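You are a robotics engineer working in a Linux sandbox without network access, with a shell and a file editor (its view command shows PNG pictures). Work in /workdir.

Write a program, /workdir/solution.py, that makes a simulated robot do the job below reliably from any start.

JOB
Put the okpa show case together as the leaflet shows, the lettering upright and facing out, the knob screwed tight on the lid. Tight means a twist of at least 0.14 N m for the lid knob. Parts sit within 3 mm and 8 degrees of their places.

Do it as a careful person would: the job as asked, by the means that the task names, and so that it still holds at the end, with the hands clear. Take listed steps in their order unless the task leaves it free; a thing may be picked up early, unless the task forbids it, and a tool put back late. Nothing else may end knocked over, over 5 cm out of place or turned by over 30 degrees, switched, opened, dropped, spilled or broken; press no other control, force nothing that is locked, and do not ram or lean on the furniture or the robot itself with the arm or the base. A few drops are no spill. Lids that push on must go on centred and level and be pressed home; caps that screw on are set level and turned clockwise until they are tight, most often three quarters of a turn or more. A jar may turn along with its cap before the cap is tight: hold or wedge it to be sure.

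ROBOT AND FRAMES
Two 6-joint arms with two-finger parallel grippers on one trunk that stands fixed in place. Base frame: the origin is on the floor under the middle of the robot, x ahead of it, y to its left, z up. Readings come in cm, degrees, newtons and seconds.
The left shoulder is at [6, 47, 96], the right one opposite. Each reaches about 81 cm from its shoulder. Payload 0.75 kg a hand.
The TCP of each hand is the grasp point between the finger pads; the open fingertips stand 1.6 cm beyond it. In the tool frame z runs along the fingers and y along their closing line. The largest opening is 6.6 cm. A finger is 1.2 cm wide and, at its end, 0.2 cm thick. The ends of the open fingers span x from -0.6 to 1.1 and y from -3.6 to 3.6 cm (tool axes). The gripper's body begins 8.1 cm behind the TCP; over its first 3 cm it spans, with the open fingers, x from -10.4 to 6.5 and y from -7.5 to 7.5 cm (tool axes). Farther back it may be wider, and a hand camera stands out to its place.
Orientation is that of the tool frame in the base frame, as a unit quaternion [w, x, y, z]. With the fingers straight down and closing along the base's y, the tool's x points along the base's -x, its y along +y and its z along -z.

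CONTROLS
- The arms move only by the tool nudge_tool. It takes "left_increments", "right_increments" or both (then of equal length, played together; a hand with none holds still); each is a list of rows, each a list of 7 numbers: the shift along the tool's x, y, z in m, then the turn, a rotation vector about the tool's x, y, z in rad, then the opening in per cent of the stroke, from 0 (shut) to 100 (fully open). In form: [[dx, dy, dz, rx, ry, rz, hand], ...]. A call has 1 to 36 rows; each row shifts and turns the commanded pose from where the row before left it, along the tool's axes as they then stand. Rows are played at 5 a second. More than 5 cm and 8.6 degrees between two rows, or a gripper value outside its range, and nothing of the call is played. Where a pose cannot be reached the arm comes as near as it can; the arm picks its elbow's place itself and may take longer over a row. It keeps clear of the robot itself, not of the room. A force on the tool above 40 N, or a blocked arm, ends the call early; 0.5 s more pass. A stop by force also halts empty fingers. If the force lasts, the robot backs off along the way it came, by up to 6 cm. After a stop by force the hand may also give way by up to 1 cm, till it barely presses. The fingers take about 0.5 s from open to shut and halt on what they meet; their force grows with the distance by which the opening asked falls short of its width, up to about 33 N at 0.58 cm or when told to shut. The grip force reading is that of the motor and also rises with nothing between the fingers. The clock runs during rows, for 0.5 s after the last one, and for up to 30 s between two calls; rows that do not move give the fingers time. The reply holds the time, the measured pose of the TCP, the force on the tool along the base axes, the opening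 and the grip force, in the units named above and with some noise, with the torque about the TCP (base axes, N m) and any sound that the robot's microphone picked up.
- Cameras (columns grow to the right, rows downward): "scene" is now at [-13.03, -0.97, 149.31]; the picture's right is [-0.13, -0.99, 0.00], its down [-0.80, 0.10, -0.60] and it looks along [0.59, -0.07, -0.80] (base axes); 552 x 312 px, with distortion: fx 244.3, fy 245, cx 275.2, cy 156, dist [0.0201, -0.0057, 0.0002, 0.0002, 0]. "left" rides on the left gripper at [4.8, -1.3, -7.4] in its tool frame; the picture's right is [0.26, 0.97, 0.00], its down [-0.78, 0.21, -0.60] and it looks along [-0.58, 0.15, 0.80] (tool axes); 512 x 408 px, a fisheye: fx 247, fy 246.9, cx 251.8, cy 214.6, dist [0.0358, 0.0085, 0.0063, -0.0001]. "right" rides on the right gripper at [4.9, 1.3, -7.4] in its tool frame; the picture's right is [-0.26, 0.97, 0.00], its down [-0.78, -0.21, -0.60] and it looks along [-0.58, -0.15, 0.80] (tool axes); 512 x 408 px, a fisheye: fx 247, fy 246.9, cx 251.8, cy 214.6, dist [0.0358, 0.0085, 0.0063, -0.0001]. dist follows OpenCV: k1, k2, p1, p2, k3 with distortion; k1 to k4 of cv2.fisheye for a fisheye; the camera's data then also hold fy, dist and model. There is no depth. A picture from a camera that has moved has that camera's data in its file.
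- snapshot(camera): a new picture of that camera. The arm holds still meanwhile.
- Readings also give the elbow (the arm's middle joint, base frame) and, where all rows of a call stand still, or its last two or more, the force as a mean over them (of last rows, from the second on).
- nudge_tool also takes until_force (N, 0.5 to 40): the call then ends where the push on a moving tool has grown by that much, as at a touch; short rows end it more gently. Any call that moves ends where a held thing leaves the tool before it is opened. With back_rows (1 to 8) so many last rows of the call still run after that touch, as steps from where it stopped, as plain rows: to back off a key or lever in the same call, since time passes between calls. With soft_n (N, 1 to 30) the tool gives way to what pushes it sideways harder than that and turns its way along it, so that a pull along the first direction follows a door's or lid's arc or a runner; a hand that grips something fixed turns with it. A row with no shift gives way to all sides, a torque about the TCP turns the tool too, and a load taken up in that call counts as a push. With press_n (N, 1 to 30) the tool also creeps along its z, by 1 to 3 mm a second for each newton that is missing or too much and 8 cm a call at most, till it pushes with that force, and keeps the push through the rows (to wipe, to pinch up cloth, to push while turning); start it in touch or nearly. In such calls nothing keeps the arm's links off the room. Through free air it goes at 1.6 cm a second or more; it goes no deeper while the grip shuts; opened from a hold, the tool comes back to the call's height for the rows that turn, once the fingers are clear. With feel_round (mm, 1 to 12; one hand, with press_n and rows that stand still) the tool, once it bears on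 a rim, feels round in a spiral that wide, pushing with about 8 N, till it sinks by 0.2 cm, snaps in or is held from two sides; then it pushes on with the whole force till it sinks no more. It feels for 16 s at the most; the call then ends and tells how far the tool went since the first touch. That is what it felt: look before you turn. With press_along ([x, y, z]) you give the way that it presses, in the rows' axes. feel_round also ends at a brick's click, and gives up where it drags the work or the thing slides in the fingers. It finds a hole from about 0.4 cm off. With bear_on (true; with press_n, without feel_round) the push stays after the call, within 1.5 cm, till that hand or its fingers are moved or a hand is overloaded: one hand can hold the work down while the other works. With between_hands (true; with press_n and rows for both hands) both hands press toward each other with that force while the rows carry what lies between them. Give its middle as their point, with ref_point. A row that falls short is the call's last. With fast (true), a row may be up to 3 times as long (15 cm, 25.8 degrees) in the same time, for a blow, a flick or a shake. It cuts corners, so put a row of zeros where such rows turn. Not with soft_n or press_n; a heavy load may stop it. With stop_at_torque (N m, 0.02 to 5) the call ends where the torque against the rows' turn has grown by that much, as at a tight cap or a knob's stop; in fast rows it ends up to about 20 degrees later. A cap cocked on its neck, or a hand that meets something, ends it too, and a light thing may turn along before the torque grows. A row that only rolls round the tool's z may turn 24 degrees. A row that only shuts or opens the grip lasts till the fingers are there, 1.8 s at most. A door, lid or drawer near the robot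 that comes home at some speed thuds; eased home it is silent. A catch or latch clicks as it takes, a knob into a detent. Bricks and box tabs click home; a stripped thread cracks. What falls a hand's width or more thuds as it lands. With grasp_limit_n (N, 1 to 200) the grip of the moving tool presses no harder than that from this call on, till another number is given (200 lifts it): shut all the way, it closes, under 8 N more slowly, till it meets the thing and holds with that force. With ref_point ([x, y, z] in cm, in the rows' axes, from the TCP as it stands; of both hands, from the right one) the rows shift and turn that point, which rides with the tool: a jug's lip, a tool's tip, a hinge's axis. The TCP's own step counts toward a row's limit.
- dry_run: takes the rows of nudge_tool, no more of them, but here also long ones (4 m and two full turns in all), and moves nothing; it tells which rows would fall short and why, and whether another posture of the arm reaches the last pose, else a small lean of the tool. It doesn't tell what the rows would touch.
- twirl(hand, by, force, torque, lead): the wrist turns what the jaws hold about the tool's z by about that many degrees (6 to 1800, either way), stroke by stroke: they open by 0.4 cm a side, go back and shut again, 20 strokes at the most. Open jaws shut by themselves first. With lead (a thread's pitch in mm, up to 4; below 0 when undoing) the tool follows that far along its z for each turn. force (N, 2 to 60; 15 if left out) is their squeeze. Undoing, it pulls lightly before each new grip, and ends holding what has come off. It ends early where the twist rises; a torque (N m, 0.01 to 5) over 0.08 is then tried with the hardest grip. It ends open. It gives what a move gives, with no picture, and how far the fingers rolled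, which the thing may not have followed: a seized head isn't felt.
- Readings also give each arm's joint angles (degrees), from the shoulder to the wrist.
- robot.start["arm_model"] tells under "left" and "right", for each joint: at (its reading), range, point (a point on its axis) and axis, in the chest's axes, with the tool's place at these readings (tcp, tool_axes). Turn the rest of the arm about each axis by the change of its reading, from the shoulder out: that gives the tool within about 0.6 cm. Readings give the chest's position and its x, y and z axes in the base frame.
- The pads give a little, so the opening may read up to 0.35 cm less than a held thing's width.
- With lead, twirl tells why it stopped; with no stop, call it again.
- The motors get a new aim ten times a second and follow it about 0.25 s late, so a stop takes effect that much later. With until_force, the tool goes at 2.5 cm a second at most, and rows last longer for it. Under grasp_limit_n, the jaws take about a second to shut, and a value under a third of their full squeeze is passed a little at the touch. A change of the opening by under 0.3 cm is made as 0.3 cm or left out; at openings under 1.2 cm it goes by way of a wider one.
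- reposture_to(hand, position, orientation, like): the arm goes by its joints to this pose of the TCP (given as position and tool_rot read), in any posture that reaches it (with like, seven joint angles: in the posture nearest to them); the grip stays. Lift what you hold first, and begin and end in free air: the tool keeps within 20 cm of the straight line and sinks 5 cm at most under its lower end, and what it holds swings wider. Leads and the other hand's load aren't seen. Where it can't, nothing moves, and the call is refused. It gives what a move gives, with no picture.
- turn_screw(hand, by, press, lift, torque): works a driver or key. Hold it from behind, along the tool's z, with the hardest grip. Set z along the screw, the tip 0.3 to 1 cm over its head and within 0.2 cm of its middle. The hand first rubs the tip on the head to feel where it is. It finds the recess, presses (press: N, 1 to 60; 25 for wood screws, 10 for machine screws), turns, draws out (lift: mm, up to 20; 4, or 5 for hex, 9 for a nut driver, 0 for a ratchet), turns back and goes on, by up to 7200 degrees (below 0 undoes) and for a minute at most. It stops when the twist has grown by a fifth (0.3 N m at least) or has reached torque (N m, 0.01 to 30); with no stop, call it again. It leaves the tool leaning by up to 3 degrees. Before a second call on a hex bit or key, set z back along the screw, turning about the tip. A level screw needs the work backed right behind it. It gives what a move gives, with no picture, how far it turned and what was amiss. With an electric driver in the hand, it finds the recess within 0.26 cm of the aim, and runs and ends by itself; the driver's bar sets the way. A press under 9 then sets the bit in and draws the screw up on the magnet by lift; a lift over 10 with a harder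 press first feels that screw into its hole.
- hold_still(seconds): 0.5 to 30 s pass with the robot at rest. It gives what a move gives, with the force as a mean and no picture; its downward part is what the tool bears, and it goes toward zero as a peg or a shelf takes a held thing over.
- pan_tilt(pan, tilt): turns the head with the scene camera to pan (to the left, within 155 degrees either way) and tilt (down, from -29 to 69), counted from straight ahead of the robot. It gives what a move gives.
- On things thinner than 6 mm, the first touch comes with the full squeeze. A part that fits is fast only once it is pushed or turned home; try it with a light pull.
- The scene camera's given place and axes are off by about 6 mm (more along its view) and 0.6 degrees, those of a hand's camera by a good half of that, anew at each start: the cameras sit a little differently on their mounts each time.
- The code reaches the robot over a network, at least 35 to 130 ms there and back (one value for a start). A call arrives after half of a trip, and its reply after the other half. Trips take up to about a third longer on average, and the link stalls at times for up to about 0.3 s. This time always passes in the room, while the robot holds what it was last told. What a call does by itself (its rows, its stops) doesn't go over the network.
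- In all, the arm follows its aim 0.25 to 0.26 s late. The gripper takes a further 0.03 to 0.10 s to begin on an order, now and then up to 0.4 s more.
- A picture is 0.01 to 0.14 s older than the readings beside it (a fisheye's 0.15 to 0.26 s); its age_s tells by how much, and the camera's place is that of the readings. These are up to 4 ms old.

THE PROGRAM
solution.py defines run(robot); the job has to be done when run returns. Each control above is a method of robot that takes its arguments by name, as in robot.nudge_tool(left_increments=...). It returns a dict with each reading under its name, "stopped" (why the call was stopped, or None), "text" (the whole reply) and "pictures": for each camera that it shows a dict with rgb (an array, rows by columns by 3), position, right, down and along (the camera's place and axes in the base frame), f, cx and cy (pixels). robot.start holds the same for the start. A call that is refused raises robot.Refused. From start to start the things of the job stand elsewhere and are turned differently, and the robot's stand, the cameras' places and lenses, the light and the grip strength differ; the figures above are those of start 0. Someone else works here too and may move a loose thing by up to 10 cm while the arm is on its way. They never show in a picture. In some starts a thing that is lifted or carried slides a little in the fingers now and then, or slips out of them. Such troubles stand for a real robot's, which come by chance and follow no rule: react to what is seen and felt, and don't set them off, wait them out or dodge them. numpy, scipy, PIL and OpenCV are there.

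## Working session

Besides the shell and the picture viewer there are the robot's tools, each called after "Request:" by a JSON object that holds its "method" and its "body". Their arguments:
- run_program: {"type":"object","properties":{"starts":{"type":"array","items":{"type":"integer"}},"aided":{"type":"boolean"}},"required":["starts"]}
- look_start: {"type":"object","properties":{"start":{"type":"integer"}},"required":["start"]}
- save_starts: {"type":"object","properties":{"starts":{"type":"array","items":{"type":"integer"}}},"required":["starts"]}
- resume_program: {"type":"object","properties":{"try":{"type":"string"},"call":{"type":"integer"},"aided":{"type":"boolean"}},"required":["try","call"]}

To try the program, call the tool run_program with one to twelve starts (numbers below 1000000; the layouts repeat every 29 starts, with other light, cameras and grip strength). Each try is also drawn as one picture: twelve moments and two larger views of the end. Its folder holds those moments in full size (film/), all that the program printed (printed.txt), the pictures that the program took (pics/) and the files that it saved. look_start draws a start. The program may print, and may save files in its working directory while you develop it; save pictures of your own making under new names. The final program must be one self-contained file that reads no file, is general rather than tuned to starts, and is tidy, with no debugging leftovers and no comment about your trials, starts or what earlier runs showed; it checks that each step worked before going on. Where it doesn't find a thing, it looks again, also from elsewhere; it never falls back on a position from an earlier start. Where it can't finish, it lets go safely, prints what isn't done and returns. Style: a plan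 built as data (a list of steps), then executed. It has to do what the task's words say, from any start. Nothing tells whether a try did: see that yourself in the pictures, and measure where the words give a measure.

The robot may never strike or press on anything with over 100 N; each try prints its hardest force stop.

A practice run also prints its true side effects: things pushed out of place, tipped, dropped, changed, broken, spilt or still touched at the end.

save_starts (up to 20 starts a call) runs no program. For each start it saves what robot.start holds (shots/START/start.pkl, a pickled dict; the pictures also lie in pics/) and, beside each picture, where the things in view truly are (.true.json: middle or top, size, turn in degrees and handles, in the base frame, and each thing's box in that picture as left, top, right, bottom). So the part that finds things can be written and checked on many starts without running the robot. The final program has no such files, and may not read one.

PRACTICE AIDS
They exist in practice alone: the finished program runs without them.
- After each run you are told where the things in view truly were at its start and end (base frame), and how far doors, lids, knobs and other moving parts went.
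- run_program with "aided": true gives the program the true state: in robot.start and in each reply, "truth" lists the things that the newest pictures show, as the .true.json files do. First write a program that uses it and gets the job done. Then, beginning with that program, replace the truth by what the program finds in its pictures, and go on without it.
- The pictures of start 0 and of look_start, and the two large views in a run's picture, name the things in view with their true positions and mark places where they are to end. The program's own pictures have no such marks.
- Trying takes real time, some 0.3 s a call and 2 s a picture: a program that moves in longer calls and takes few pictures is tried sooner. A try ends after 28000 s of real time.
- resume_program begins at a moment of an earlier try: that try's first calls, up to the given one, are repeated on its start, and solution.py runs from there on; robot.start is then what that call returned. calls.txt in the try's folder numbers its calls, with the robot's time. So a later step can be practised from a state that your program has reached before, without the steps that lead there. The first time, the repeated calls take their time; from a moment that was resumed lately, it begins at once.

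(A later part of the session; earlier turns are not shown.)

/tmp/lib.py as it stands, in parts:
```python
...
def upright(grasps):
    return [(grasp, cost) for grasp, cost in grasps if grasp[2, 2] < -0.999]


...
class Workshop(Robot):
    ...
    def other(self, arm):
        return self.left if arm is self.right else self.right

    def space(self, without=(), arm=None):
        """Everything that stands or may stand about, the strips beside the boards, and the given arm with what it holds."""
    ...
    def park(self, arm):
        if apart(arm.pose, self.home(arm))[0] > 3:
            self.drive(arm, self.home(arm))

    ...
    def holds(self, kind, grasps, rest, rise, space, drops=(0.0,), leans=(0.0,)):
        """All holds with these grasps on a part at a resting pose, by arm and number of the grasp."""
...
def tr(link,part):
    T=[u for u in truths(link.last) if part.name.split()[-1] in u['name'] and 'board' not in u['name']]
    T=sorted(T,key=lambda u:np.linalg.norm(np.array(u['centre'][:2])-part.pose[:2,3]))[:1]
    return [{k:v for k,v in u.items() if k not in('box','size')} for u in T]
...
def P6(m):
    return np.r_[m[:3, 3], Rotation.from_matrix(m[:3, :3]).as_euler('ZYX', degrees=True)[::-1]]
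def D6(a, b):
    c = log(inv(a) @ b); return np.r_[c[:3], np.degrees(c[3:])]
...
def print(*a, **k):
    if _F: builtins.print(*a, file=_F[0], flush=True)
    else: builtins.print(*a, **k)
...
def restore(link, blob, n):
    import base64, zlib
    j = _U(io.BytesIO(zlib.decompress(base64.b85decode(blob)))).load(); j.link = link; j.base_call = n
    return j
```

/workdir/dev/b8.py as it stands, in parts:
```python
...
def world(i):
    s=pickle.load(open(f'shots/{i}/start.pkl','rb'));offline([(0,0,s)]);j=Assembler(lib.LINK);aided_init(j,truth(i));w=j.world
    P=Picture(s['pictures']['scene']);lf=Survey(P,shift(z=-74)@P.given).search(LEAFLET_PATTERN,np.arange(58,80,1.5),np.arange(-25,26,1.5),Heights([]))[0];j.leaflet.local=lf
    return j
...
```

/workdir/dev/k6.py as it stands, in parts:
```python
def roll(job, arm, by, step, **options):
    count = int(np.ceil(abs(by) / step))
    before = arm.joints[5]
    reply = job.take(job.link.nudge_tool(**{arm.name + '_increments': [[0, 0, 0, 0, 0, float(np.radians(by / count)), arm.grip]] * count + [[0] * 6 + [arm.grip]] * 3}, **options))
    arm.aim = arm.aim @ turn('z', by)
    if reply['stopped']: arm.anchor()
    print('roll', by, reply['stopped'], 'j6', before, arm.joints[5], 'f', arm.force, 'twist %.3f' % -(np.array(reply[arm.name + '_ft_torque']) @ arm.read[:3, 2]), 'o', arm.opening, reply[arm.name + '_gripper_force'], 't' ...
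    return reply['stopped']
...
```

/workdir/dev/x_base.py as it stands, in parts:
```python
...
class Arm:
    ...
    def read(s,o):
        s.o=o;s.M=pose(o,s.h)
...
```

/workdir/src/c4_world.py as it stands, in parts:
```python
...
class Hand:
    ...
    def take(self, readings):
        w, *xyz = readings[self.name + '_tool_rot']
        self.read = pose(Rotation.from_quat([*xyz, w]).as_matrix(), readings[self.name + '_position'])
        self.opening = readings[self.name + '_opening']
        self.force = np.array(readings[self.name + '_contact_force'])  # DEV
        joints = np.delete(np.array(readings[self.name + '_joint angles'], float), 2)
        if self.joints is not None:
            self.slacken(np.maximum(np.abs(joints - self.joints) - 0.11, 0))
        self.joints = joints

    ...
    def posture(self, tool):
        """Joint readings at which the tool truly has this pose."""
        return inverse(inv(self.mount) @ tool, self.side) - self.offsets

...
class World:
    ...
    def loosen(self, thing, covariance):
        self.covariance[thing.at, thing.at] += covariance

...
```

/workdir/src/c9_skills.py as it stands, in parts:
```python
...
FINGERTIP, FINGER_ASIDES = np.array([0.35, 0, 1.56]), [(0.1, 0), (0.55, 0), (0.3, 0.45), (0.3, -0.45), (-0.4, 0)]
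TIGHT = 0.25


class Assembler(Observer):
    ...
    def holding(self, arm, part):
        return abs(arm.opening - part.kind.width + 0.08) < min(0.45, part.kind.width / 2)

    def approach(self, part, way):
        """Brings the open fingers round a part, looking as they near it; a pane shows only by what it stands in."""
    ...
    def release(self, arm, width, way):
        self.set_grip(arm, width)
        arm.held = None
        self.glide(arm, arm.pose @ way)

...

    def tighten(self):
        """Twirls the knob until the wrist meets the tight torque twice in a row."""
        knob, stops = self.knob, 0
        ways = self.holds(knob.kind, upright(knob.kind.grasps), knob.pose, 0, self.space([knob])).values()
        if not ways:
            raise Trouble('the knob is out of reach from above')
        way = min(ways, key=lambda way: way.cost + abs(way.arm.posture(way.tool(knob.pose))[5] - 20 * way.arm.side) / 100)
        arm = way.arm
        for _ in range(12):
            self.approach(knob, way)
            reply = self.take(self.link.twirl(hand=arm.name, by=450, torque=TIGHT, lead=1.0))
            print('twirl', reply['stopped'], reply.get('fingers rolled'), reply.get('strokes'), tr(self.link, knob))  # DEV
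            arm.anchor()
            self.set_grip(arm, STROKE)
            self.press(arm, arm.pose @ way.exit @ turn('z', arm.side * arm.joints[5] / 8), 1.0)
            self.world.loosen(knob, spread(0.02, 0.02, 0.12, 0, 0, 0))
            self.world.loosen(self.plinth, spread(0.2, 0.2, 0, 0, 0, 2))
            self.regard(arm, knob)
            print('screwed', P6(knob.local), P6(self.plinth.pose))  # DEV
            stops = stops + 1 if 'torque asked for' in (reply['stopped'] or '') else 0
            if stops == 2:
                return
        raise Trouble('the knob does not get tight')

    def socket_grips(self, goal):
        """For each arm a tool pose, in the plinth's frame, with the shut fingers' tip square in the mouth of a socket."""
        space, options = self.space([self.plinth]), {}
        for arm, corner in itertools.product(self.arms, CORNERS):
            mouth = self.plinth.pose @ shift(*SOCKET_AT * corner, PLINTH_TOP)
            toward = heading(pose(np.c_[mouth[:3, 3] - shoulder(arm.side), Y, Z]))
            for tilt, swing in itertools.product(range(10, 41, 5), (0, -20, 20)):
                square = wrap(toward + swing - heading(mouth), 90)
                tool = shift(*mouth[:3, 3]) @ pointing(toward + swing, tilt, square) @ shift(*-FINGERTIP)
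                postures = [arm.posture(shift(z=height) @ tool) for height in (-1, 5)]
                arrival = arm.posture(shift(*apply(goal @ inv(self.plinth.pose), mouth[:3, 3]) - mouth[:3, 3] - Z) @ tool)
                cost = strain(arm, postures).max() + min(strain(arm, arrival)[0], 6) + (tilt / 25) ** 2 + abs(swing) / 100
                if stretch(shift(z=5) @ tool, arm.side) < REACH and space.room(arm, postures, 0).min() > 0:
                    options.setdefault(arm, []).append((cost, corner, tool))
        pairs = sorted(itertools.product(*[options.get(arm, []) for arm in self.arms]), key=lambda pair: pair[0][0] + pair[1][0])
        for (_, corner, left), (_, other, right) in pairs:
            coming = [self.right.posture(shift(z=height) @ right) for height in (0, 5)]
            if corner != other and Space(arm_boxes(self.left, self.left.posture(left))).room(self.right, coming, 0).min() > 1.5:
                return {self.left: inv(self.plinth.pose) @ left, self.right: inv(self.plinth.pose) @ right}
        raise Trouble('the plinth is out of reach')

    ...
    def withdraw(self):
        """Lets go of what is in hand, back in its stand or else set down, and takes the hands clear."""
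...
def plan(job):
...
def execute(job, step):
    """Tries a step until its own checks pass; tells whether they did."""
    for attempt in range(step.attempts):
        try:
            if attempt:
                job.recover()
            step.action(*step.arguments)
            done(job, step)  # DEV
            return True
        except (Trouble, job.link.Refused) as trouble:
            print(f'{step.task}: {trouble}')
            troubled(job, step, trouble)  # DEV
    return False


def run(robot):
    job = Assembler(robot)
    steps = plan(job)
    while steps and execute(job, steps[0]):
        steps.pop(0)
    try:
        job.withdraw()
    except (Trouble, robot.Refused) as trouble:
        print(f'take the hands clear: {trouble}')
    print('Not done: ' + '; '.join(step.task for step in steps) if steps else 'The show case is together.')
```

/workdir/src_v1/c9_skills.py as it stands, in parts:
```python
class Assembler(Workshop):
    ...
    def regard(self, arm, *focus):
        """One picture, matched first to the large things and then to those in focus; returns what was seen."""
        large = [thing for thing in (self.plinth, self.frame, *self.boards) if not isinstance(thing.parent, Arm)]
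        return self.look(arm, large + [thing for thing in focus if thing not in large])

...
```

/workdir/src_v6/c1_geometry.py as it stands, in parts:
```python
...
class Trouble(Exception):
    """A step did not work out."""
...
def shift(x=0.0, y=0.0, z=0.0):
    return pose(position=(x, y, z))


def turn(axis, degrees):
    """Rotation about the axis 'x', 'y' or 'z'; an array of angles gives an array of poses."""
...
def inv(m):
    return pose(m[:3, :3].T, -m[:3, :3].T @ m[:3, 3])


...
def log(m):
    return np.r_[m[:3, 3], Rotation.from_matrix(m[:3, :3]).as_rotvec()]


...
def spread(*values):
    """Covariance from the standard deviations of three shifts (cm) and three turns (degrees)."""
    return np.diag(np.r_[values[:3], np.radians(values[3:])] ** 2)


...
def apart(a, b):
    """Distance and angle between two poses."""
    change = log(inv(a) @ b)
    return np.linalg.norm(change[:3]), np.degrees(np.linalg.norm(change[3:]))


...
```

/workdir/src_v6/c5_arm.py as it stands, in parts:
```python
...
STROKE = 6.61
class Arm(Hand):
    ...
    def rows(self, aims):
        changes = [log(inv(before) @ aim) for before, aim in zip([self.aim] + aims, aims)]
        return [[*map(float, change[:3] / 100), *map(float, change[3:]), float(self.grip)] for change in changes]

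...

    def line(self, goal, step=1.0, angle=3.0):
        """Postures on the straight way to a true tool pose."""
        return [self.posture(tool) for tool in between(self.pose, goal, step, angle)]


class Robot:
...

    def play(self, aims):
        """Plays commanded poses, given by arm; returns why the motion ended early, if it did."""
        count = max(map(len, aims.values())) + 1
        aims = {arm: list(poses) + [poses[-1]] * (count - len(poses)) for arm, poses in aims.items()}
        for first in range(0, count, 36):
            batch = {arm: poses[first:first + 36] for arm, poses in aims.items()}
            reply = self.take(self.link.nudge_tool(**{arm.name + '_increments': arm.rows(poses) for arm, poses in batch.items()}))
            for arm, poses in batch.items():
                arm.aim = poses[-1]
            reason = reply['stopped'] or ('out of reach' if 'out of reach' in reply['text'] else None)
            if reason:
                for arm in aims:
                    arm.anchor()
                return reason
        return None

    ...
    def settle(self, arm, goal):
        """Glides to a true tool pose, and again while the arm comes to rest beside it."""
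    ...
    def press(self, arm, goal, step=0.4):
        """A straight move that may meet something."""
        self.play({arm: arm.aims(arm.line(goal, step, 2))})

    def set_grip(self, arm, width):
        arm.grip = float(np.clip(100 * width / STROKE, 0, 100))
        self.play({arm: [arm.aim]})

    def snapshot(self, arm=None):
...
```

```bash
cd /workdir && cp -r src src_v7 && python3 - <<'E'
import re
p='src/c9_skills.py';s=open(p).read()
a=s.index('    def tighten(self):');b=s.index('    def socket_grips')
s=s[:a]+'''    def clasp(self, way, roll, force):
        """Grips the knob with the wrist at this roll, and leans on it lightly so that the lid stays in its frame."""
        arm, knob = way.arm, self.knob
        self.set_grip(arm, knob.kind.opening)
        self.roll(arm, roll - arm.roll(arm.joints), 24)
        self.world.loosen(knob, spread(0.02, 0.02, 0.08, 0, 0, 0))
        self.world.loosen(self.plinth, spread(0.1, 0.1, 0, 0, 0, 1))
        self.regard(arm, knob)
        tool = way.tool(knob.pose)
        self.settle(arm, tool @ turn('z', roll - arm.roll(arm.posture(tool))))
        self.set_grip(arm, 0, grasp_limit_n=force)
        print('  clasp', arm.opening, P6(knob.local)[:3], [(t['centre'], t['yaw'], t['tilt']) for p in (knob, self.lid, self.plinth) for t in tr(self.link, p)])  # DEV
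        if not self.holding(arm, knob):
            self.release(arm, STROKE, way.exit)
            raise Trouble('the fingers missed the knob')
        self.press(arm, shift(z=-0.3) @ arm.pose)

    def wrench(self, way):
        """Turns the knob bit by bit with the hardest grip; tells whether the wrist met the tight twist."""
        arm = way.arm
        self.clasp(way, min(arm.roll(arm.joints), WRIST_ROLL - 45), HARDEST_GRIP)
        for _ in range(30):
            self.roll(arm, 1.5, 1.5)
            print('  twist %.2f' % arm.twist, arm.opening)  # DEV
            if arm.twist > TIGHT:
                return True
        return False

    def tighten(self):
        """Runs the knob down its thread with long, light strokes, and pulls it tight where they meet resistance."""
        knob, lid = self.knob, self.lid
        ways = self.holds(knob.kind, upright(knob.kind.grasps), knob.pose, 0, self.space([knob])).values()
        if not ways:
            raise Trouble('the knob is out of reach from above')
        way = min(ways, key=lambda way: way.cost + abs(way.arm.roll(way.arm.posture(way.tool(knob.pose)))) / 100)
        arm, tight = way.arm, False
        self.park(self.other(arm))
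        self.approach(knob, way)
        for stroke in range(10):
            self.clasp(way, -WRIST_ROLL, LIGHT_GRIP)
            resisted = self.roll(arm, 2 * WRIST_ROLL, 14, stop_at_torque=SNUG)
            print('stroke', resisted, arm.roll(arm.joints), '%.2f' % arm.twist)  # DEV
            if (resisted or stroke > 5) and (tight := self.wrench(way)):
                break
        self.release(arm, STROKE, way.exit)
        if not tight:
            raise Trouble('the knob does not get tight')
        lid.alternatives = [lid.seat @ shift(z=0.8)]
        self.regard(arm, lid)
        print('screwed', D6(lid.seat, lid.local), P6(knob.local)[:3], [(t['centre'], t['yaw'], t['tilt']) for p in (knob, self.lid, self.plinth) for t in tr(self.link, p)])  # DEV
        if apart(lid.seat, lid.local)[0] > 0.5:
            raise Trouble('the lid has left its frame')

'''+s[b:]
s=s.replace("TIGHT = 0.25\n","WRIST_ROLL, LIGHT_GRIP, HARDEST_GRIP = 140, 12, 200\nSNUG, TIGHT = 0.1, 0.4  # N m as read, with the wrist's own friction on top of the twist\n")
open(p,'w').write(s)
p='src/c5_arm.py';s=open(p).read()
s=s.replace("def play(self, aims):","def play(self, aims, **limits):")
s=s.replace("for arm, poses in batch.items()}))\n","for arm, poses in batch.items()}, **limits))\n")
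s=s.replace("changes = [log(inv(before) @ aim) for","changes = [log(inv(before) @ aim).round(7) for")
s=s.replace('''    def set_grip(self, arm, width):
        arm.grip = float(np.clip(100 * width / STROKE, 0, 100))
        self.play({arm: [arm.aim]})
''','''    def roll(self, arm, degrees, step, **limits):
        """Turns the last joint alone; returns why it ended early, if it did."""
        angles = np.linspace(0, degrees, int(abs(degrees) / step) + 2)[1:]
        return self.play({arm: [*arm.aim @ turn('z', np.r_[angles, degrees, degrees])]}, **limits)

    def set_grip(self, arm, width, **limits):
        arm.grip = float(np.clip(100 * width / STROKE, 0, 100))
        self.play({arm: [arm.aim]}, **limits)
''')
s=s.replace('''    def line(self, goal''','''    def roll(self, posture):
        """The last joint's angle, counted about the tool's z."""
        return -self.side * posture[5]

    def line(self, goal''')
open(p,'w').write(s)
p='src/c4_world.py';s=open(p).read()
s=s.replace("""        self.opening = readings[self.name + '_opening']
""","""        self.opening, self.twist = readings[self.name + '_opening'], -self.read[:3, 2] @ readings[self.name + '_ft_torque']
""")
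open(p,'w').write(s)
E
grep -n "def inverse" -A28 src/c1_geometry.py
cat > dev/k7.py <<'E'
def main(link):
    job = restore(link, BLOB, CALL)
    execute(job, plan(job)[-1]); job.withdraw()
E
dev/exp.sh 028_start71 449 dev/k7.py
```

```text
164:def inverse(tool, side):
165-    """Joint angles for a tool pose, elbow up and wrist bent the usual way."""
166-    wrist = tool[:3, 3] - WRIST_TO_TCP * tool[:3, 2] - shoulder(side)
167-    upper, span = np.linalg.norm(UPPER_ARM), np.linalg.norm(wrist)
168-    crank = np.degrees(np.arctan2(UPPER_ARM[0], UPPER_ARM[2]))
169-
170-    def corner(a, b, opposite):
171-        return np.degrees(np.arccos(np.clip((a * a + b * b - opposite ** 2) / (2 * a * b), -1, 1)))
172-
173-    waist = np.degrees(np.arctan2(wrist[1], wrist[0]))
174-    lift = np.degrees(np.arccos(wrist[2] / span)) - corner(upper, span, FOREARM) - crank
175-    elbow = 180 - corner(upper, FOREARM, span) + crank
176-    r = inv(turn('z', waist) @ turn('y', lift + elbow - 90)) @ tool @ turn('y', -90)
177-    first, bend, last = np.degrees([np.arctan2(r[1, 0], -r[2, 0]), np.arccos(np.clip(r[0, 0], -1, 1)),
178-                                    np.arctan2(r[0, 1], r[0, 2])])
179-    return np.array([-side * waist, lift, elbow, -side * first, bend, -side * last])
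180-
181-
```

Request:
{"method": "resume_program", "body": {"try": "028_start71", "call": 449, "aided": true}}

```text
start 71: the program ran to its end; ended at 910 s after 65 calls; force stops 0; side effects: none; picture: runs/031_start71/film.png
truly, at the start (base frame, cm): show case plinth middle [47.4, 4.2, 75.3], turned 81.0 degrees; corner post middle [54.3, 46.0, 82.6], turned 90.0 degrees; corner post middle [54.4, 40.0, 82.6], turned -90.0 degrees; corner post middle [54.4, 34.0, 82.6], turned -180.0 degrees; corner post middle [54.4, 28.0, 82.6], turned 0.0 degrees; top frame middle [36.4, 35.4, 75.8], turned -90.0 degrees; lettered pane middle [46.7, -30.8, 81.2], turned -96.0 degrees; short pane middle [50.4, -31.2, 81.2], turned -96.0 degrees; short pane middle [54.1, -31.6, 81.2], turned -96.0 degrees; long plain pane middle [57.7, -31.9, 81.2], turned -96.0 degrees; show case lid middle [35.3, -29.7, 76.8], turned -96.0 degrees; lid knob middle [36.4, 34.9, 76.1], turned 90.0 degrees; pane board middle [43.1, -30.5, 75.5], turned -96.0 degrees; yellow t-shirt middle [60.0, 64.4, 77.5], its own corners (two of the hem, then the upper outer ends) [[59.5, 56.3, 74.2], [57.7, 63.9, 74.1], [69.8, 66.0, 74.1], [52.7, 58.3, 74.3]], the middle of its top edge [65.3, 73.6, 74.2], 17% lying open
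truly, at the end (base frame, cm): show case plinth middle [32.9, 4.1, 75.3], turned 89.0 degrees; corner post middle [40.8, -7.6, 82.3], turned 90.0 degrees; corner post middle [24.8, -7.3, 82.3], turned -1.0 degrees; corner post middle [25.1, 15.7, 82.3], turned -91.0 degrees; top frame middle [33.0, 4.1, 90.2], turned 89.0 degrees; lettered pane middle [24.9, 4.2, 82.9], turned -91.0 degrees; short pane middle [32.7, -7.5, 82.9], turned -1.0 degrees; show case lid middle [33.1, 4.0, 92.3], turned 89.0 degrees; lid knob middle [33.1, 4.0, 94.3], turned 75.0 degrees; post board middle [41.9, 35.4, 75.3], turned -90.0 degrees; pane board middle [43.1, -30.5, 75.5], turned -96.0 degrees
```

```bash
cd /workdir && grep -v wide runs/031*/dev.txt | cut -c1-200 | tail -50
```

```text
  at grasp [ 0.07  0.01 -0.08  0.04  0.08 -0.12] [0.13 0.07 0.08 0.26 0.21 1.14]
  clasp 3.26 [-0.1  -0.03  3.1 ] [([32.7, 4.1, 94.7], 76.0, 0), ([32.7, 4.1, 92.3], 89.0, 0), ([32.9, 4.1, 75.3], 89.0, 0)]
stroke None 139.4 0.06
  clasp 3.26 [-0.12  0.    3.  ] [([32.8, 4.1, 94.7], 161.0, 0), ([32.8, 4.1, 92.3], 89.0, 0), ([32.9, 4.1, 75.3], 89.0, 0)]
stroke None 139.0 0.08
  clasp 3.37 [-0.11 -0.02  2.93] [([32.8, 4.1, 94.6], -119.0, 0), ([32.8, 4.1, 92.3], 89.0, 0), ([32.9, 4.1, 75.3], 89.0, 0)]
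stroke None 138.9 0.07
  clasp 3.33 [-0.09 -0.05  2.89] [([32.8, 4.0, 94.5], -38.0, 0), ([32.8, 4.0, 92.3], 89.0, 0), ([32.9, 4.1, 75.3], 89.0, 0)]
stroke None 138.8 0.10
  clasp 3.2 [-0.1  -0.01  2.8 ] [([32.9, 4.0, 94.5], 44.0, 0), ([32.9, 4.0, 92.3], 90.0, 0), ([32.9, 4.1, 75.3], 89.0, 0)]
stroke None 138.9 0.09
  clasp 3.26 [-0.09  0.03  2.69] [([33.0, 4.1, 94.3], 126.0, 0), ([33.0, 4.1, 92.3], 89.0, 0), ([32.9, 4.1, 75.3], 89.0, 0)]
  !! 49 nudge_tool stopped in row 5 (left hand): the torque grew by the amount asked; the commanded pose is now the measured one ['stopped in row 5 (left hand): the torque grew by the amount asked; th
stroke stopped in row 5 (left hand): the torque grew by the amount asked; the commanded pose is now the measured one -96.8 -0.16
  clasp 3.16 [-0.09  0.06  2.63] [([33.0, 4.0, 94.3], 78.0, 0), ([33.0, 4.0, 92.3], 90.0, 0), ([32.9, 4.1, 75.3], 89.0, 0)]
  twist 0.27 3.16
  twist 0.30 3.16
  twist 0.38 3.16
  twist 0.54 3.16
screwed [-0.09 -0.04 -0.05 -0.06 -0.03 -0.25] [-0.08  0.1   2.66] [([33.1, 4.0, 94.3], 75.0, 0), ([33.1, 4.0, 92.3], 89.0, 0), ([32.9, 4.1, 75.3], 89.0, 0)]
DONE 63 screw the knob tight cpu 4
```

```bash
cd /workdir && python3 - <<'E'
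p='src/c9_skills.py';s=open(p).read()
s=s.replace("except (Trouble, job.link.Refused) as trouble:","except (Trouble, ValueError, job.link.Refused) as trouble:")
s=s.replace("except (Trouble, robot.Refused) as trouble:","except (Trouble, ValueError, robot.Refused) as trouble:")
open(p,'w').write(s)
E
./build.sh
```

```text
(no output)
```

Request:
{"method": "run_program", "body": {"starts": [76,77,78,79,80,81,82,84,85,86,87,88], "aided": true}}

```text
start 76: the program ran to its end; ended at 918 s after 541 calls; force stops 0; side effects: none; picture: runs/032_start76/film.png
truly, at the start (base frame, cm): show case plinth middle [49.2, -6.6, 75.3], turned -177.0 degrees; corner post middle [60.5, 32.4, 82.6], turned 89.0 degrees; corner post middle [60.4, 26.4, 82.6], turned -91.0 degrees; corner post middle [60.4, 20.4, 82.6], turned 179.0 degrees; corner post middle [60.3, 14.4, 82.6], turned -1.0 degrees; top frame middle [42.4, 22.1, 75.8], turned -91.0 degrees; lettered pane middle [51.3, -38.8, 81.2], turned -100.0 degrees; short pane middle [55.0, -39.4, 81.2], turned -100.0 degrees; short pane middle [58.6, -40.0, 81.2], turned -100.0 degrees; long plain pane middle [62.2, -40.7, 81.2], turned -100.0 degrees; show case lid middle [38.9, -37.9, 76.8], turned 77.0 degrees; lid knob middle [55.0, 11.7, 76.1], turned 82.0 degrees; yellow t-shirt middle [65.0, 49.4, 77.5], its own corners (two of the hem, then the upper outer ends) [[64.5, 41.4, 74.2], [62.7, 48.9, 74.1], [74.8, 51.1, 74.1], [57.7, 43.4, 74.3]], the middle of its top edge [70.2, 58.6, 74.2], 17% lying open; pane board middle [47.8, -38.2, 75.5], turned -100.0 degrees
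truly, at the end (base frame, cm): show case plinth middle [41.5, -8.6, 75.3], turned 179.0 degrees; corner post middle [29.9, -16.5, 82.3], turned -1.0 degrees; corner post middle [52.9, -16.8, 82.3], turned 89.0 degrees; corner post middle [30.1, -0.5, 82.3], turned -91.0 degrees; top frame middle [41.6, -8.6, 90.2], turned -1.0 degrees; lettered pane middle [41.4, -16.6, 82.9], turned -1.0 degrees; short pane middle [30.0, -8.5, 82.9], turned -91.0 degrees; show case lid middle [41.6, -8.5, 92.3], turned 179.0 degrees; lid knob middle [41.6, -8.5, 94.3], turned 40.0 degrees; pane board middle [47.8, -38.2, 75.5], turned -100.0 degrees; post board middle [47.9, 22.0, 75.3], turned -91.0 degrees

start 77: the program ran to its end; ended at 872 s after 527 calls; force stops 0; side effects: none; picture: runs/032_start77/film.png
truly, at the start (base frame, cm): show case plinth middle [45.2, 0.1, 75.3], turned 170.0 degrees; corner post middle [61.5, 44.7, 82.6], turned 88.0 degrees; corner post middle [61.3, 38.7, 82.6], turned -92.0 degrees; corner post middle [61.1, 32.7, 82.6], turned 178.0 degrees; corner post middle [60.9, 26.7, 82.6], turned -2.0 degrees; top frame middle [43.2, 34.8, 75.8], turned -92.0 degrees; lettered pane middle [51.4, -29.7, 81.2], turned -91.0 degrees; short pane middle [55.1, -29.7, 81.2], turned -91.0 degrees; short pane middle [58.8, -29.7, 81.2], turned -91.0 degrees; long plain pane middle [62.5, -29.8, 81.2], turned -91.0 degrees; show case lid middle [40.4, -26.9, 76.8], turned 82.0 degrees; lid knob middle [55.2, 21.5, 76.1], turned 178.0 degrees; pane board middle [47.8, -29.6, 75.5], turned -91.0 degrees; post board middle [48.7, 34.6, 75.3], turned -92.0 degrees
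truly, at the end (base frame, cm): show case plinth middle [41.3, 7.2, 75.3], turned 176.0 degrees; corner post middle [29.3, 0.1, 82.3], turned -4.0 degrees; corner post middle [30.4, 16.0, 82.3], turned -95.0 degrees; top frame middle [41.4, 7.2, 90.2], turned -4.0 degrees; lettered pane middle [40.8, -0.7, 82.9], turned -4.0 degrees; short pane middle [29.9, 8.1, 82.9], turned -94.0 degrees; show case lid middle [41.4, 7.3, 92.3], turned -5.0 degrees; lid knob middle [41.4, 7.3, 94.3], turned 170.0 degrees; post board middle [48.7, 34.6, 75.3], turned -92.0 degrees; pane board middle [47.8, -29.6, 75.5], turned -91.0 degrees

start 78: the program ran to its end; ended at 926 s after 552 calls; force stops 0; side effects: none; picture: runs/032_start78/film.png
truly, at the start (base frame, cm): show case plinth middle [44.6, 1.2, 75.3], turned 22.0 degrees; corner post middle [58.3, 42.6, 82.6], turned 93.0 degrees; corner post middle [58.6, 36.6, 82.6], turned -87.0 degrees; corner post middle [58.9, 30.6, 82.6], turned -177.0 degrees; corner post middle [59.2, 24.6, 82.6], turned 3.0 degrees; top frame middle [40.8, 31.2, 75.8], turned -87.0 degrees; lettered pane middle [50.8, -29.9, 81.2], turned -88.0 degrees; short pane middle [54.5, -29.8, 81.2], turned -88.0 degrees; short pane middle [58.2, -29.7, 81.2], turned -88.0 degrees; long plain pane middle [61.9, -29.6, 81.2], turned -88.0 degrees; show case lid middle [38.5, -26.9, 76.8], turned 101.0 degrees; lid knob middle [40.8, 30.7, 76.1], turned 93.0 degrees; pane board middle [47.2, -30.0, 75.5], turned -88.0 degrees; yellow t-shirt middle [65.0, 59.4, 77.5], its own corners (two of the hem, then the upper outer ends) [[64.5, 51.3, 74.2], [62.7, 58.9, 74.1], [74.8, 61.0, 74.1], [57.7, 53.3, 74.3]], the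 middle of its top edge [70.3, 68.6, 74.2], 17% lying open; post board middle [46.3, 31.5, 75.3], turned -87.0 degrees
truly, at the end (base frame, cm): show case plinth middle [41.6, 5.4, 75.3], turned 4.0 degrees; corner post middle [30.7, -3.4, 82.4], turned 3.0 degrees; corner post middle [29.6, 12.6, 82.3], turned -86.0 degrees; top frame middle [41.6, 5.4, 90.2], turned 4.0 degrees; lettered pane middle [42.2, -2.6, 82.9], turned 4.0 degrees; short pane middle [30.2, 4.7, 82.9], turned -86.0 degrees; long plain pane middle [41.1, 13.4, 82.9], turned 4.0 degrees; show case lid middle [41.6, 5.4, 92.3], turned -177.0 degrees; lid knob middle [41.6, 5.4, 94.3], turned 90.0 degrees; post board middle [46.3, 31.5, 75.3], turned -87.0 degrees; pane board middle [47.2, -30.0, 75.5], turned -88.0 degrees

start 79: the program ran to its end; ended at 1115 s after 688 calls; force stops 0; side effects: none; picture: runs/032_start79/film.png
truly, at the start (base frame, cm): show case plinth middle [50.2, -1.8, 75.3], turned -164.0 degrees; corner post middle [60.2, 39.0, 82.6], turned 94.0 degrees; corner post middle [60.6, 33.0, 82.6], turned -86.0 degrees; corner post middle [60.9, 27.0, 82.6], turned -176.0 degrees; corner post middle [61.3, 21.0, 82.6], turned 4.0 degrees; top frame middle [42.9, 27.4, 75.8], turned -86.0 degrees; lettered pane middle [51.1, -31.7, 81.2], turned -90.0 degrees; short pane middle [54.8, -31.7, 81.2], turned -90.0 degrees; short pane middle [58.5, -31.7, 81.2], turned -90.0 degrees; long plain pane middle [62.2, -31.7, 81.2], turned -90.0 degrees; show case lid middle [37.8, -36.1, 76.8], turned 80.0 degrees; lid knob middle [42.9, 26.9, 76.1], turned 94.0 degrees; pane board middle [47.5, -31.7, 75.5], turned -90.0 degrees; yellow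 t-shirt middle [65.0, 59.4, 77.5], its own corners (two of the hem, then the upper outer ends) [[64.5, 51.3, 74.2], [62.7, 58.9, 74.1], [74.8, 61.0, 74.1], [57.7, 53.3, 74.3]], the middle of its top edge [70.3, 68.6, 74.2], 17% lying open
truly, at the end (base frame, cm): show case plinth middle [41.3, -6.2, 75.3], turned -176.0 degrees; corner post middle [30.3, -14.9, 82.3], turned 3.0 degrees; corner post middle [29.3, 1.1, 82.3], turned -87.0 degrees; top frame middle [41.3, -6.1, 90.2], turned 3.0 degrees; lettered pane middle [41.8, -14.1, 82.9], turned 3.0 degrees; short pane middle [29.8, -6.9, 82.9], turned -86.0 degrees; show case lid middle [41.3, -6.1, 92.3], turned 3.0 degrees; lid knob middle [41.3, -6.1, 94.3], turned 167.0 degrees; pane board middle [47.5, -31.7, 75.5], turned -90.0 degrees; post board middle [48.4, 27.7, 75.3], turned -86.0 degrees
329 slide in short pane 1 - the short pane is wedged between the posts

start 80: the program ran to its end; ended at 956 s after 601 calls; force stops 0; side effects: none; picture: runs/032_start80/film.png
truly, at the start (base frame, cm): show case plinth middle [45.0, -8.6, 75.3], turned 163.0 degrees; corner post middle [61.4, 37.7, 82.6], turned 92.0 degrees; corner post middle [61.5, 31.7, 82.6], turned -88.0 degrees; corner post middle [61.7, 25.7, 82.6], turned -178.0 degrees; corner post middle [61.9, 19.7, 82.6], turned 2.0 degrees; top frame middle [43.7, 26.7, 75.8], turned -88.0 degrees; lettered pane middle [51.0, -40.9, 81.2], turned -80.0 degrees; short pane middle [54.7, -40.3, 81.2], turned -80.0 degrees; short pane middle [58.3, -39.7, 81.2], turned -80.0 degrees; long plain pane middle [61.9, -39.0, 81.2], turned -80.0 degrees; show case lid middle [41.3, -43.6, 76.8], turned 98.0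 degrees; lid knob middle [56.7, 27.2, 76.1], turned -74.0 degrees; pane board middle [47.5, -41.5, 75.5], turned -80.0 degrees; post board middle [49.2, 26.8, 75.3], turned -88.0 degrees
truly, at the end (base frame, cm): show case plinth middle [41.4, -8.7, 75.3], turned 175.0 degrees; corner post middle [29.3, -15.7, 82.3], turned -5.0 degrees; corner post middle [30.7, 0.3, 82.3], turned -95.0 degrees; corner post middle [53.6, -1.7, 82.3], turned 175.0 degrees; corner post middle [52.2, -17.7, 82.3], turned 85.0 degrees; top frame middle [41.5, -8.7, 90.2], turned -5.0 degrees; lettered pane middle [40.7, -16.6, 82.9], turned -5.0 degrees; short pane middle [30.0, -7.7, 82.9], turned -95.0 degrees; show case lid middle [41.6, -8.7, 92.3], turned 175.0 degrees; lid knob middle [41.6, -8.7, 94.3], turned -158.0 degrees; pane board middle [47.5, -41.5, 75.5], turned -80.0 degrees; post board middle [49.2, 26.8, 75.3], turned -88.0 degrees

start 81: the program ran to its end; ended at 978 s after 570 calls; force stops 0; side effects: none; picture: runs/032_start81/film.png
truly, at the start (base frame, cm): show case plinth middle [44.6, -7.5, 75.3], turned -178.0 degrees; corner post middle [55.6, 36.4, 82.6], turned 94.0 degrees; corner post middle [56.0, 30.5, 82.6], turned -86.0 degrees; corner post middle [56.4, 24.5, 82.6], turned -176.0 degrees; corner post middle [56.8, 18.5, 82.6], turned 4.0 degrees; top frame middle [38.3, 24.7, 75.8], turned -86.0 degrees; lettered pane middle [46.8, -33.8, 81.2], turned -87.0 degrees; short pane middle [50.5, -33.6, 81.2], turned -87.0 degrees; short pane middle [54.2, -33.4, 81.2], turned -87.0 degrees; long plain pane middle [57.9, -33.1, 81.2], turned -87.0 degrees; show case lid middle [37.8, -40.7, 76.8], turned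 -87.0 degrees; lid knob middle [38.4, 24.2, 76.1], turned 94.0 degrees; yellow t-shirt middle [60.0, 54.4, 77.5], its own corners (two of the hem, then the upper outer ends) [[59.5, 46.3, 74.2], [57.7, 53.9, 74.1], [69.8, 56.0, 74.1], [52.7, 48.3, 74.3]], the middle of its top edge [65.3, 63.6, 74.2], 17% lying open; pane board middle [43.2, -33.9, 75.5], turned -87.0 degrees
truly, at the end (base frame, cm): show case plinth middle [36.9, -7.5, 75.3], turned -178.0 degrees; corner post middle [25.6, -15.9, 82.3], turned 1.0 degrees; corner post middle [25.2, 0.1, 82.3], turned -89.0 degrees; corner post middle [48.2, 0.8, 82.3], turned -179.0 degrees; top frame middle [37.0, -7.5, 90.2], turned 2.0 degrees; lettered pane middle [37.1, -15.5, 82.9], turned 1.0 degrees; short pane middle [25.3, -7.8, 82.9], turned -89.0 degrees; long plain pane middle [36.6, 0.5, 82.9], turned -179.0 degrees; show case lid middle [37.1, -7.4, 92.3], turned 1.0 degrees; lid knob middle [37.1, -7.4, 94.3], turned 100.0 degrees; pane board middle [43.2, -33.9, 75.5], turned -87.0 degrees; post board middle [43.8, 25.1, 75.3], turned -86.0 degrees; yellow t-shirt middle [60.0, 54.4, 77.5], its own corners (two of the hem, then the upper outer ends) [[59.5, 46.3, 74.2], [57.7, 53.9, 74.1], [69.8, 56.0, 74.1], [52.7, 48.3, 74.3]], the middle of its top edge [65.3, 63.6, 74.2], 17% lying open
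295 slide in short pane 2 - the short pane has shifted in the fingers

start 82: the program ran to its end; ended at 997 s after 581 calls; force stops 0; side effects: none; picture: runs/032_start82/film.png
truly, at the start (base frame, cm): show case plinth middle [43.7, 1.7, 75.3], turned -176.0 degrees; corner post middle [55.0, 43.1, 82.6], turned 95.0 degrees; corner post middle [55.5, 37.1, 82.6], turned -85.0 degrees; corner post middle [55.9, 31.1, 82.6], turned -175.0 degrees; corner post middle [56.4, 25.2, 82.6], turned 5.0 degrees; top frame middle [37.9, 31.2, 75.8], turned -85.0 degrees; lettered pane middle [46.2, -29.5, 81.2], turned -97.0 degrees; short pane middle [49.8, -29.9, 81.2], turned -97.0 degrees; short pane middle [53.5, -30.4, 81.2], turned -97.0 degrees; long plain pane middle [57.2, -30.8, 81.2], turned -97.0 degrees; show case lid middle [34.8, -28.1, 76.8], turned -97.0 degrees; lid knob middle [52.2, 24.7, 76.1], turned -2.0 degrees; post board middle [43.4, 31.7, 75.3], turned -85.0 degrees
truly, at the end (base frame, cm): show case plinth middle [37.0, 4.2, 75.3], turned -179.0 degrees; corner post middle [25.6, -4.0, 82.3], turned 1.0 degrees; corner post middle [25.3, 12.0, 82.3], turned -89.0 degrees; top frame middle [37.0, 4.2, 90.2], turned 1.0 degrees; lettered pane middle [37.1, -3.8, 82.9], turned 1.0 degrees; short pane middle [25.4, 4.1, 82.9], turned 91.0 degrees; long plain pane middle [36.9, 12.2, 82.9], turned 1.0 degrees; show case lid middle [37.1, 4.3, 92.3], turned -179.0 degrees; lid knob middle [37.1, 4.3, 94.3], turned 3.0 degrees; post board middle [43.4, 31.7, 75.3], turned -86.0 degrees; pane board middle [42.6, -29.0, 75.5], turned -97.0 degrees

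start 84: the program ran to its end; ended at 876 s after 504 calls; force stops 0; side effects: none; picture: runs/032_start84/film.png
truly, at the start (base frame, cm): show case plinth middle [50.5, 9.4, 75.3], turned -103.0 degrees; corner post middle [62.3, 50.6, 82.6], turned 89.0 degrees; corner post middle [62.2, 44.6, 82.6], turned -91.0 degrees; corner post middle [62.2, 38.6, 82.6], turned 179.0 degrees; corner post middle [62.1, 32.6, 82.6], turned -1.0 degrees; top frame middle [44.2, 40.3, 75.8], turned -91.0 degrees; lettered pane middle [51.8, -24.8, 81.2], turned -81.0 degrees; short pane middle [55.5, -24.2, 81.2], turned -81.0 degrees; short pane middle [59.1, -23.7, 81.2], turned -81.0 degrees; long plain pane middle [62.8, -23.1, 81.2], turned -81.0 degrees; show case lid middle [40.5, -26.6, 76.8], turned -81.0 degrees; lid knob middle [44.2, 39.8, 76.1], turned 89.0 degrees; pane board middle [48.2, -25.4, 75.5], turned -81.0 degrees; yellow t-shirt middle [65.0, 69.4, 77.5], its own corners (two of the hem, then the upper outer ends) [[64.5, 61.3, 74.2], [62.7, 68.9, 74.1], [74.8, 71.0, 74.1], [57.7, 63.3, 74.3]], the middle of its top edge [70.3, 78.6, 74.2], 17% lying open
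truly, at the end (base frame, cm): show case plinth middle [38.0, 6.7, 75.3], turned -90.0 degrees; corner post middle [30.1, 18.3, 82.3], turned -91.0 degrees; corner post middle [29.9, -4.7, 82.3], turned -1.0 degrees; top frame middle [38.0, 6.7, 90.2], turned 89.0 degrees; lettered pane middle [29.9, 6.8, 82.9], turned -91.0 degrees; short pane middle [37.9, -4.8, 82.9], turned 179.0 degrees; show case lid middle [38.1, 6.8, 92.3], turned 89.0 degrees; lid knob middle [38.1, 6.8, 94.3], turned 173.0 degrees; post board middle [49.7, 40.3, 75.3], turned -91.0 degrees; pane board middle [47.8, -25.6, 75.5], turned -82.0 degrees

start 85: the program ran to its end; ended at 517 s after 323 calls; force stops 0; side effects: case back is still touched; picture: runs/032_start85/film.png
truly, at the start (base frame, cm): show case plinth middle [49.7, -0.3, 75.3], turned -23.0 degrees; corner post middle [59.2, 41.2, 82.6], turned 91.0 degrees; corner post middle [59.3, 35.2, 82.6], turned -89.0 degrees; corner post middle [59.4, 29.2, 82.6], turned -179.0 degrees; corner post middle [59.5, 23.2, 82.6], turned 1.0 degrees; top frame middle [41.4, 30.5, 75.8], turned -89.0 degrees; lettered pane middle [50.7, -32.4, 81.2], turned -83.0 degrees; short pane middle [54.4, -32.0, 81.2], turned -83.0 degrees; short pane middle [58.0, -31.5, 81.2], turned -83.0 degrees; long plain pane middle [61.7, -31.0, 81.2], turned -83.0 degrees; show case lid middle [39.4, -33.9, 76.8], turned -83.0 degrees; lid knob middle [41.4, 30.0, 76.1], turned 91.0 degrees; post board middle [46.9, 30.5, 75.3], turned -89.0 degrees
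truly, at the end (base frame, cm): show case plinth middle [41.5, 4.9, 75.3], turned -3.0 degrees; corner post middle [53.4, 12.1, 82.3], turned 176.0 degrees; corner post middle [29.5, -2.5, 82.3], turned -3.0 degrees; corner post middle [52.5, -3.8, 82.3], turned 87.0 degrees; corner post middle [30.5, 13.6, 82.3], turned -94.0 degrees; top frame middle [41.4, 30.5, 75.8], turned -89.0 degrees; lettered pane middle [51.7, -32.3, 81.5], turned -81.0 degrees; short pane middle [52.9, 4.1, 82.9], turned -93.0 degrees; short pane middle [29.9, 5.5, 82.9], turned -94.0 degrees; long plain pane middle [62.8, -30.3, 81.2], turned -81.0 degrees; show case lid middle [40.2, -34.0, 77.4], turned -81.0 degrees; lid knob middle [41.4, 30.0, 76.1], turned 91.0 degrees; pane board middle [47.9, -32.8, 75.9], turned -81.0 degrees; show case leaflet middle [80.6, -7.7, 87.3], turned -79.0 degrees; post board middle [46.9, 30.5, 75.3], turned -89.0 degrees
298 slide in the plain lon - the right hand meets something on its way
307 slide in the plain lon - the right hand meets something on its way
308 slide in the plain lon - row 1 steps farther than a row can; nothing moved
309 slide in the plain lon - row 1 steps farther than a row can; nothing moved
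310 slide in the plain lon - row 1 steps farther than a row can; nothing moved
311 slide in the plain lon - row 1 steps farther than a row can; nothing moved
312 slide in the plain lon - row 1 steps farther than a row can; nothing moved
313 slide in the plain lon - row 1 steps farther than a row can; nothing moved
314 slide in the plain lon - row 1 steps farther than a row can; nothing moved

start 86: the program ran to its end; ended at 891 s after 513 calls; force stops 0; side effects: none; picture: runs/032_start86/film.png
truly, at the start (base frame, cm): show case plinth middle [43.6, -4.2, 75.3], turned 14.0 degrees; corner post middle [55.2, 36.9, 82.6], turned 95.0 degrees; corner post middle [55.7, 30.9, 82.6], turned -85.0 degrees; corner post middle [56.2, 24.9, 82.6], turned -175.0 degrees; corner post middle [56.7, 18.9, 82.6], turned 5.0 degrees; top frame middle [38.2, 24.9, 75.8], turned -85.0 degrees; lettered pane middle [46.6, -36.6, 81.2], turned -91.0 degrees; short pane middle [50.3, -36.7, 81.2], turned -91.0 degrees; short pane middle [54.0, -36.7, 81.2], turned -91.0 degrees; long plain pane middle [57.7, -36.7, 81.2], turned -91.0 degrees; show case lid middle [33.9, -43.2, 76.8], turned 86.0 degrees; lid knob middle [54.7, 12.8, 76.1], turned -23.0 degrees; pane board middle [43.0, -36.6, 75.5], turned -91.0 degrees; post board middle [43.7, 25.4, 75.3], turned -85.0 degrees
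truly, at the end (base frame, cm): show case plinth middle [38.0, -6.6, 75.3], turned 4.0 degrees; corner post middle [27.1, -15.3, 82.3], turned 3.0 degrees; corner post middle [26.0, 0.7, 82.3], turned -86.0 degrees; corner post middle [49.0, 2.2, 82.3], turned -177.0 degrees; top frame middle [38.1, -6.5, 90.2], turned 4.0 degrees; lettered pane middle [38.6, -14.6, 82.9], turned 4.0 degrees; short pane middle [26.5, -7.3, 82.9], turned -86.0 degrees; show case lid middle [38.1, -6.4, 92.3], turned 4.0 degrees; lid knob middle [38.1, -6.4, 94.3], turned -23.0 degrees; pane board middle [43.0, -36.6, 75.5], turned -91.0 degrees; post board middle [43.7, 25.4, 75.3], turned -85.0 degrees; yellow t-shirt middle [60.0, 54.4, 77.5], its own corners (two of the hem, then the upper outer ends) [[59.5, 46.3, 74.2], [57.7, 53.9, 74.1], [69.8, 56.0, 74.1], [52.7, 48.3, 74.3]], the middle of its top edge [65.3, 63.6, 74.2], 17% lying open

start 87: the program ran to its end; ended at 983 s after 570 calls; force stops 0; side effects: none; picture: runs/032_start87/film.png
truly, at the start (base frame, cm): show case plinth middle [51.9, 1.2, 75.3], turned -93.0 degrees; corner post middle [61.4, 41.8, 82.6], turned 87.0 degrees; corner post middle [61.1, 35.9, 82.6], turned -93.0 degrees; corner post middle [60.7, 29.9, 82.6], turned 177.0 degrees; corner post middle [60.3, 23.9, 82.6], turned -3.0 degrees; top frame middle [42.8, 32.4, 75.8], turned -93.0 degrees; lettered pane middle [51.7, -29.9, 81.2], turned -83.0 degrees; short pane middle [55.4, -29.5, 81.2], turned -83.0 degrees; short pane middle [59.1, -29.0, 81.2], turned -83.0 degrees; long plain pane middle [62.7, -28.6, 81.2], turned -83.0 degrees; show case lid middle [40.4, -31.3, 76.8], turned -83.0 degrees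; lid knob middle [56.7, 19.9, 76.1], turned -6.0 degrees; yellow t-shirt middle [65.0, 59.4, 77.5], its own corners (two of the hem, then the upper outer ends) [[64.5, 51.3, 74.2], [62.7, 58.9, 74.1], [74.8, 61.0, 74.1], [57.7, 53.3, 74.3]], the middle of its top edge [70.3, 68.6, 74.2], 17% lying open
truly, at the end (base frame, cm): show case plinth middle [38.8, 4.2, 75.3], turned -92.0 degrees; corner post middle [30.3, -7.0, 82.3], turned -2.0 degrees; corner post middle [31.2, 16.0, 82.3], turned -93.0 degrees; top frame middle [38.8, 4.1, 90.2], turned 87.0 degrees; lettered pane middle [30.8, 4.5, 82.9], turned -93.0 degrees; short pane middle [38.2, -7.3, 82.9], turned -2.0 degrees; show case lid middle [38.8, 4.2, 92.3], turned -93.0 degrees; lid knob middle [38.8, 4.2, 94.3], turned 47.0 degrees; pane board middle [47.8, -30.4, 75.5], turned -83.0 degrees; post board middle [48.3, 32.1, 75.3], turned -93.0 degrees
48 stand post 1 in the pl - the post has shifted in the fingers
166 stand post 4 in the pl - the post has shifted in the fingers
168 stand post 4 in the pl - the arm stopped on its way: stopped in row 7 (left hand): the held thi
179 stand post 4 in the pl - the post is not placed as it seemed

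start 88: the program ran to its end; ended at 911 s after 534 calls; force stops 0; side effects: none; picture: runs/032_start88/film.png
truly, at the start (base frame, cm): show case plinth middle [39.5, -6.9, 75.3], turned -180.0 degrees; corner post middle [55.3, 31.5, 82.6], turned 85.0 degrees; corner post middle [54.8, 25.5, 82.6], turned -95.0 degrees; corner post middle [54.2, 19.5, 82.6], turned 175.0 degrees; corner post middle [53.7, 13.6, 82.6], turned -5.0 degrees; top frame middle [36.5, 22.7, 75.8], turned -95.0 degrees; lettered pane middle [46.3, -36.5, 81.2], turned -93.0 degrees; short pane middle [50.0, -36.7, 81.2], turned -93.0 degrees; short pane middle [53.7, -36.9, 81.2], turned -93.0 degrees; long plain pane middle [57.4, -37.1, 81.2], turned -93.0 degrees; show case lid middle [34.9, -35.9, 76.8], turned -93.0 degrees; lid knob middle [36.4, 22.2, 76.1], turned 85.0 degrees; pane board middle [42.7, -36.3, 75.5], turned -93.0 degrees; yellow t-shirt middle [60.0, 54.4, 77.5], its own corners (two of the hem, then the upper outer ends) [[59.5, 46.3, 74.2], [57.7, 53.9, 74.1], [69.8, 56.0, 74.1], [52.7, 48.3, 74.3]], the middle of its top edge [65.3, 63.6, 74.2], 17% lying open
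truly, at the end (base frame, cm): show case plinth middle [36.8, -6.5, 75.3], turned -179.0 degrees; corner post middle [25.3, -14.6, 82.3], turned 0.0 degrees; corner post middle [25.2, 1.3, 82.3], turned -90.0 degrees; top frame middle [36.8, -6.5, 90.2], turned 0.0 degrees; lettered pane middle [36.8, -14.6, 82.9], turned 1.0 degrees; short pane middle [25.2, -6.6, 82.9], turned -90.0 degrees; show case lid middle [36.9, -6.6, 92.3], turned 0.0 degrees; lid knob middle [36.9, -6.6, 94.3], turned 120.0 degrees; pane board middle [42.7, -36.3, 75.5], turned -93.0 degrees; post board middle [41.9, 22.2, 75.3], turned -95.0 degrees; yellow t-shirt middle [60.0, 54.4, 77.5], its own corners (two of the hem, then the upper outer ends) [[59.5, 46.3, 74.2], [57.7, 53.9, 74.1], [69.8, 56.0, 74.1], [52.7, 48.3, 74.3]], the middle of its top edge [65.3, 63.6, 74.2], 17% lying open
388 lay the lid in the fra - the arm stopped on its way: stopped in row 10 (right hand): the held t
```

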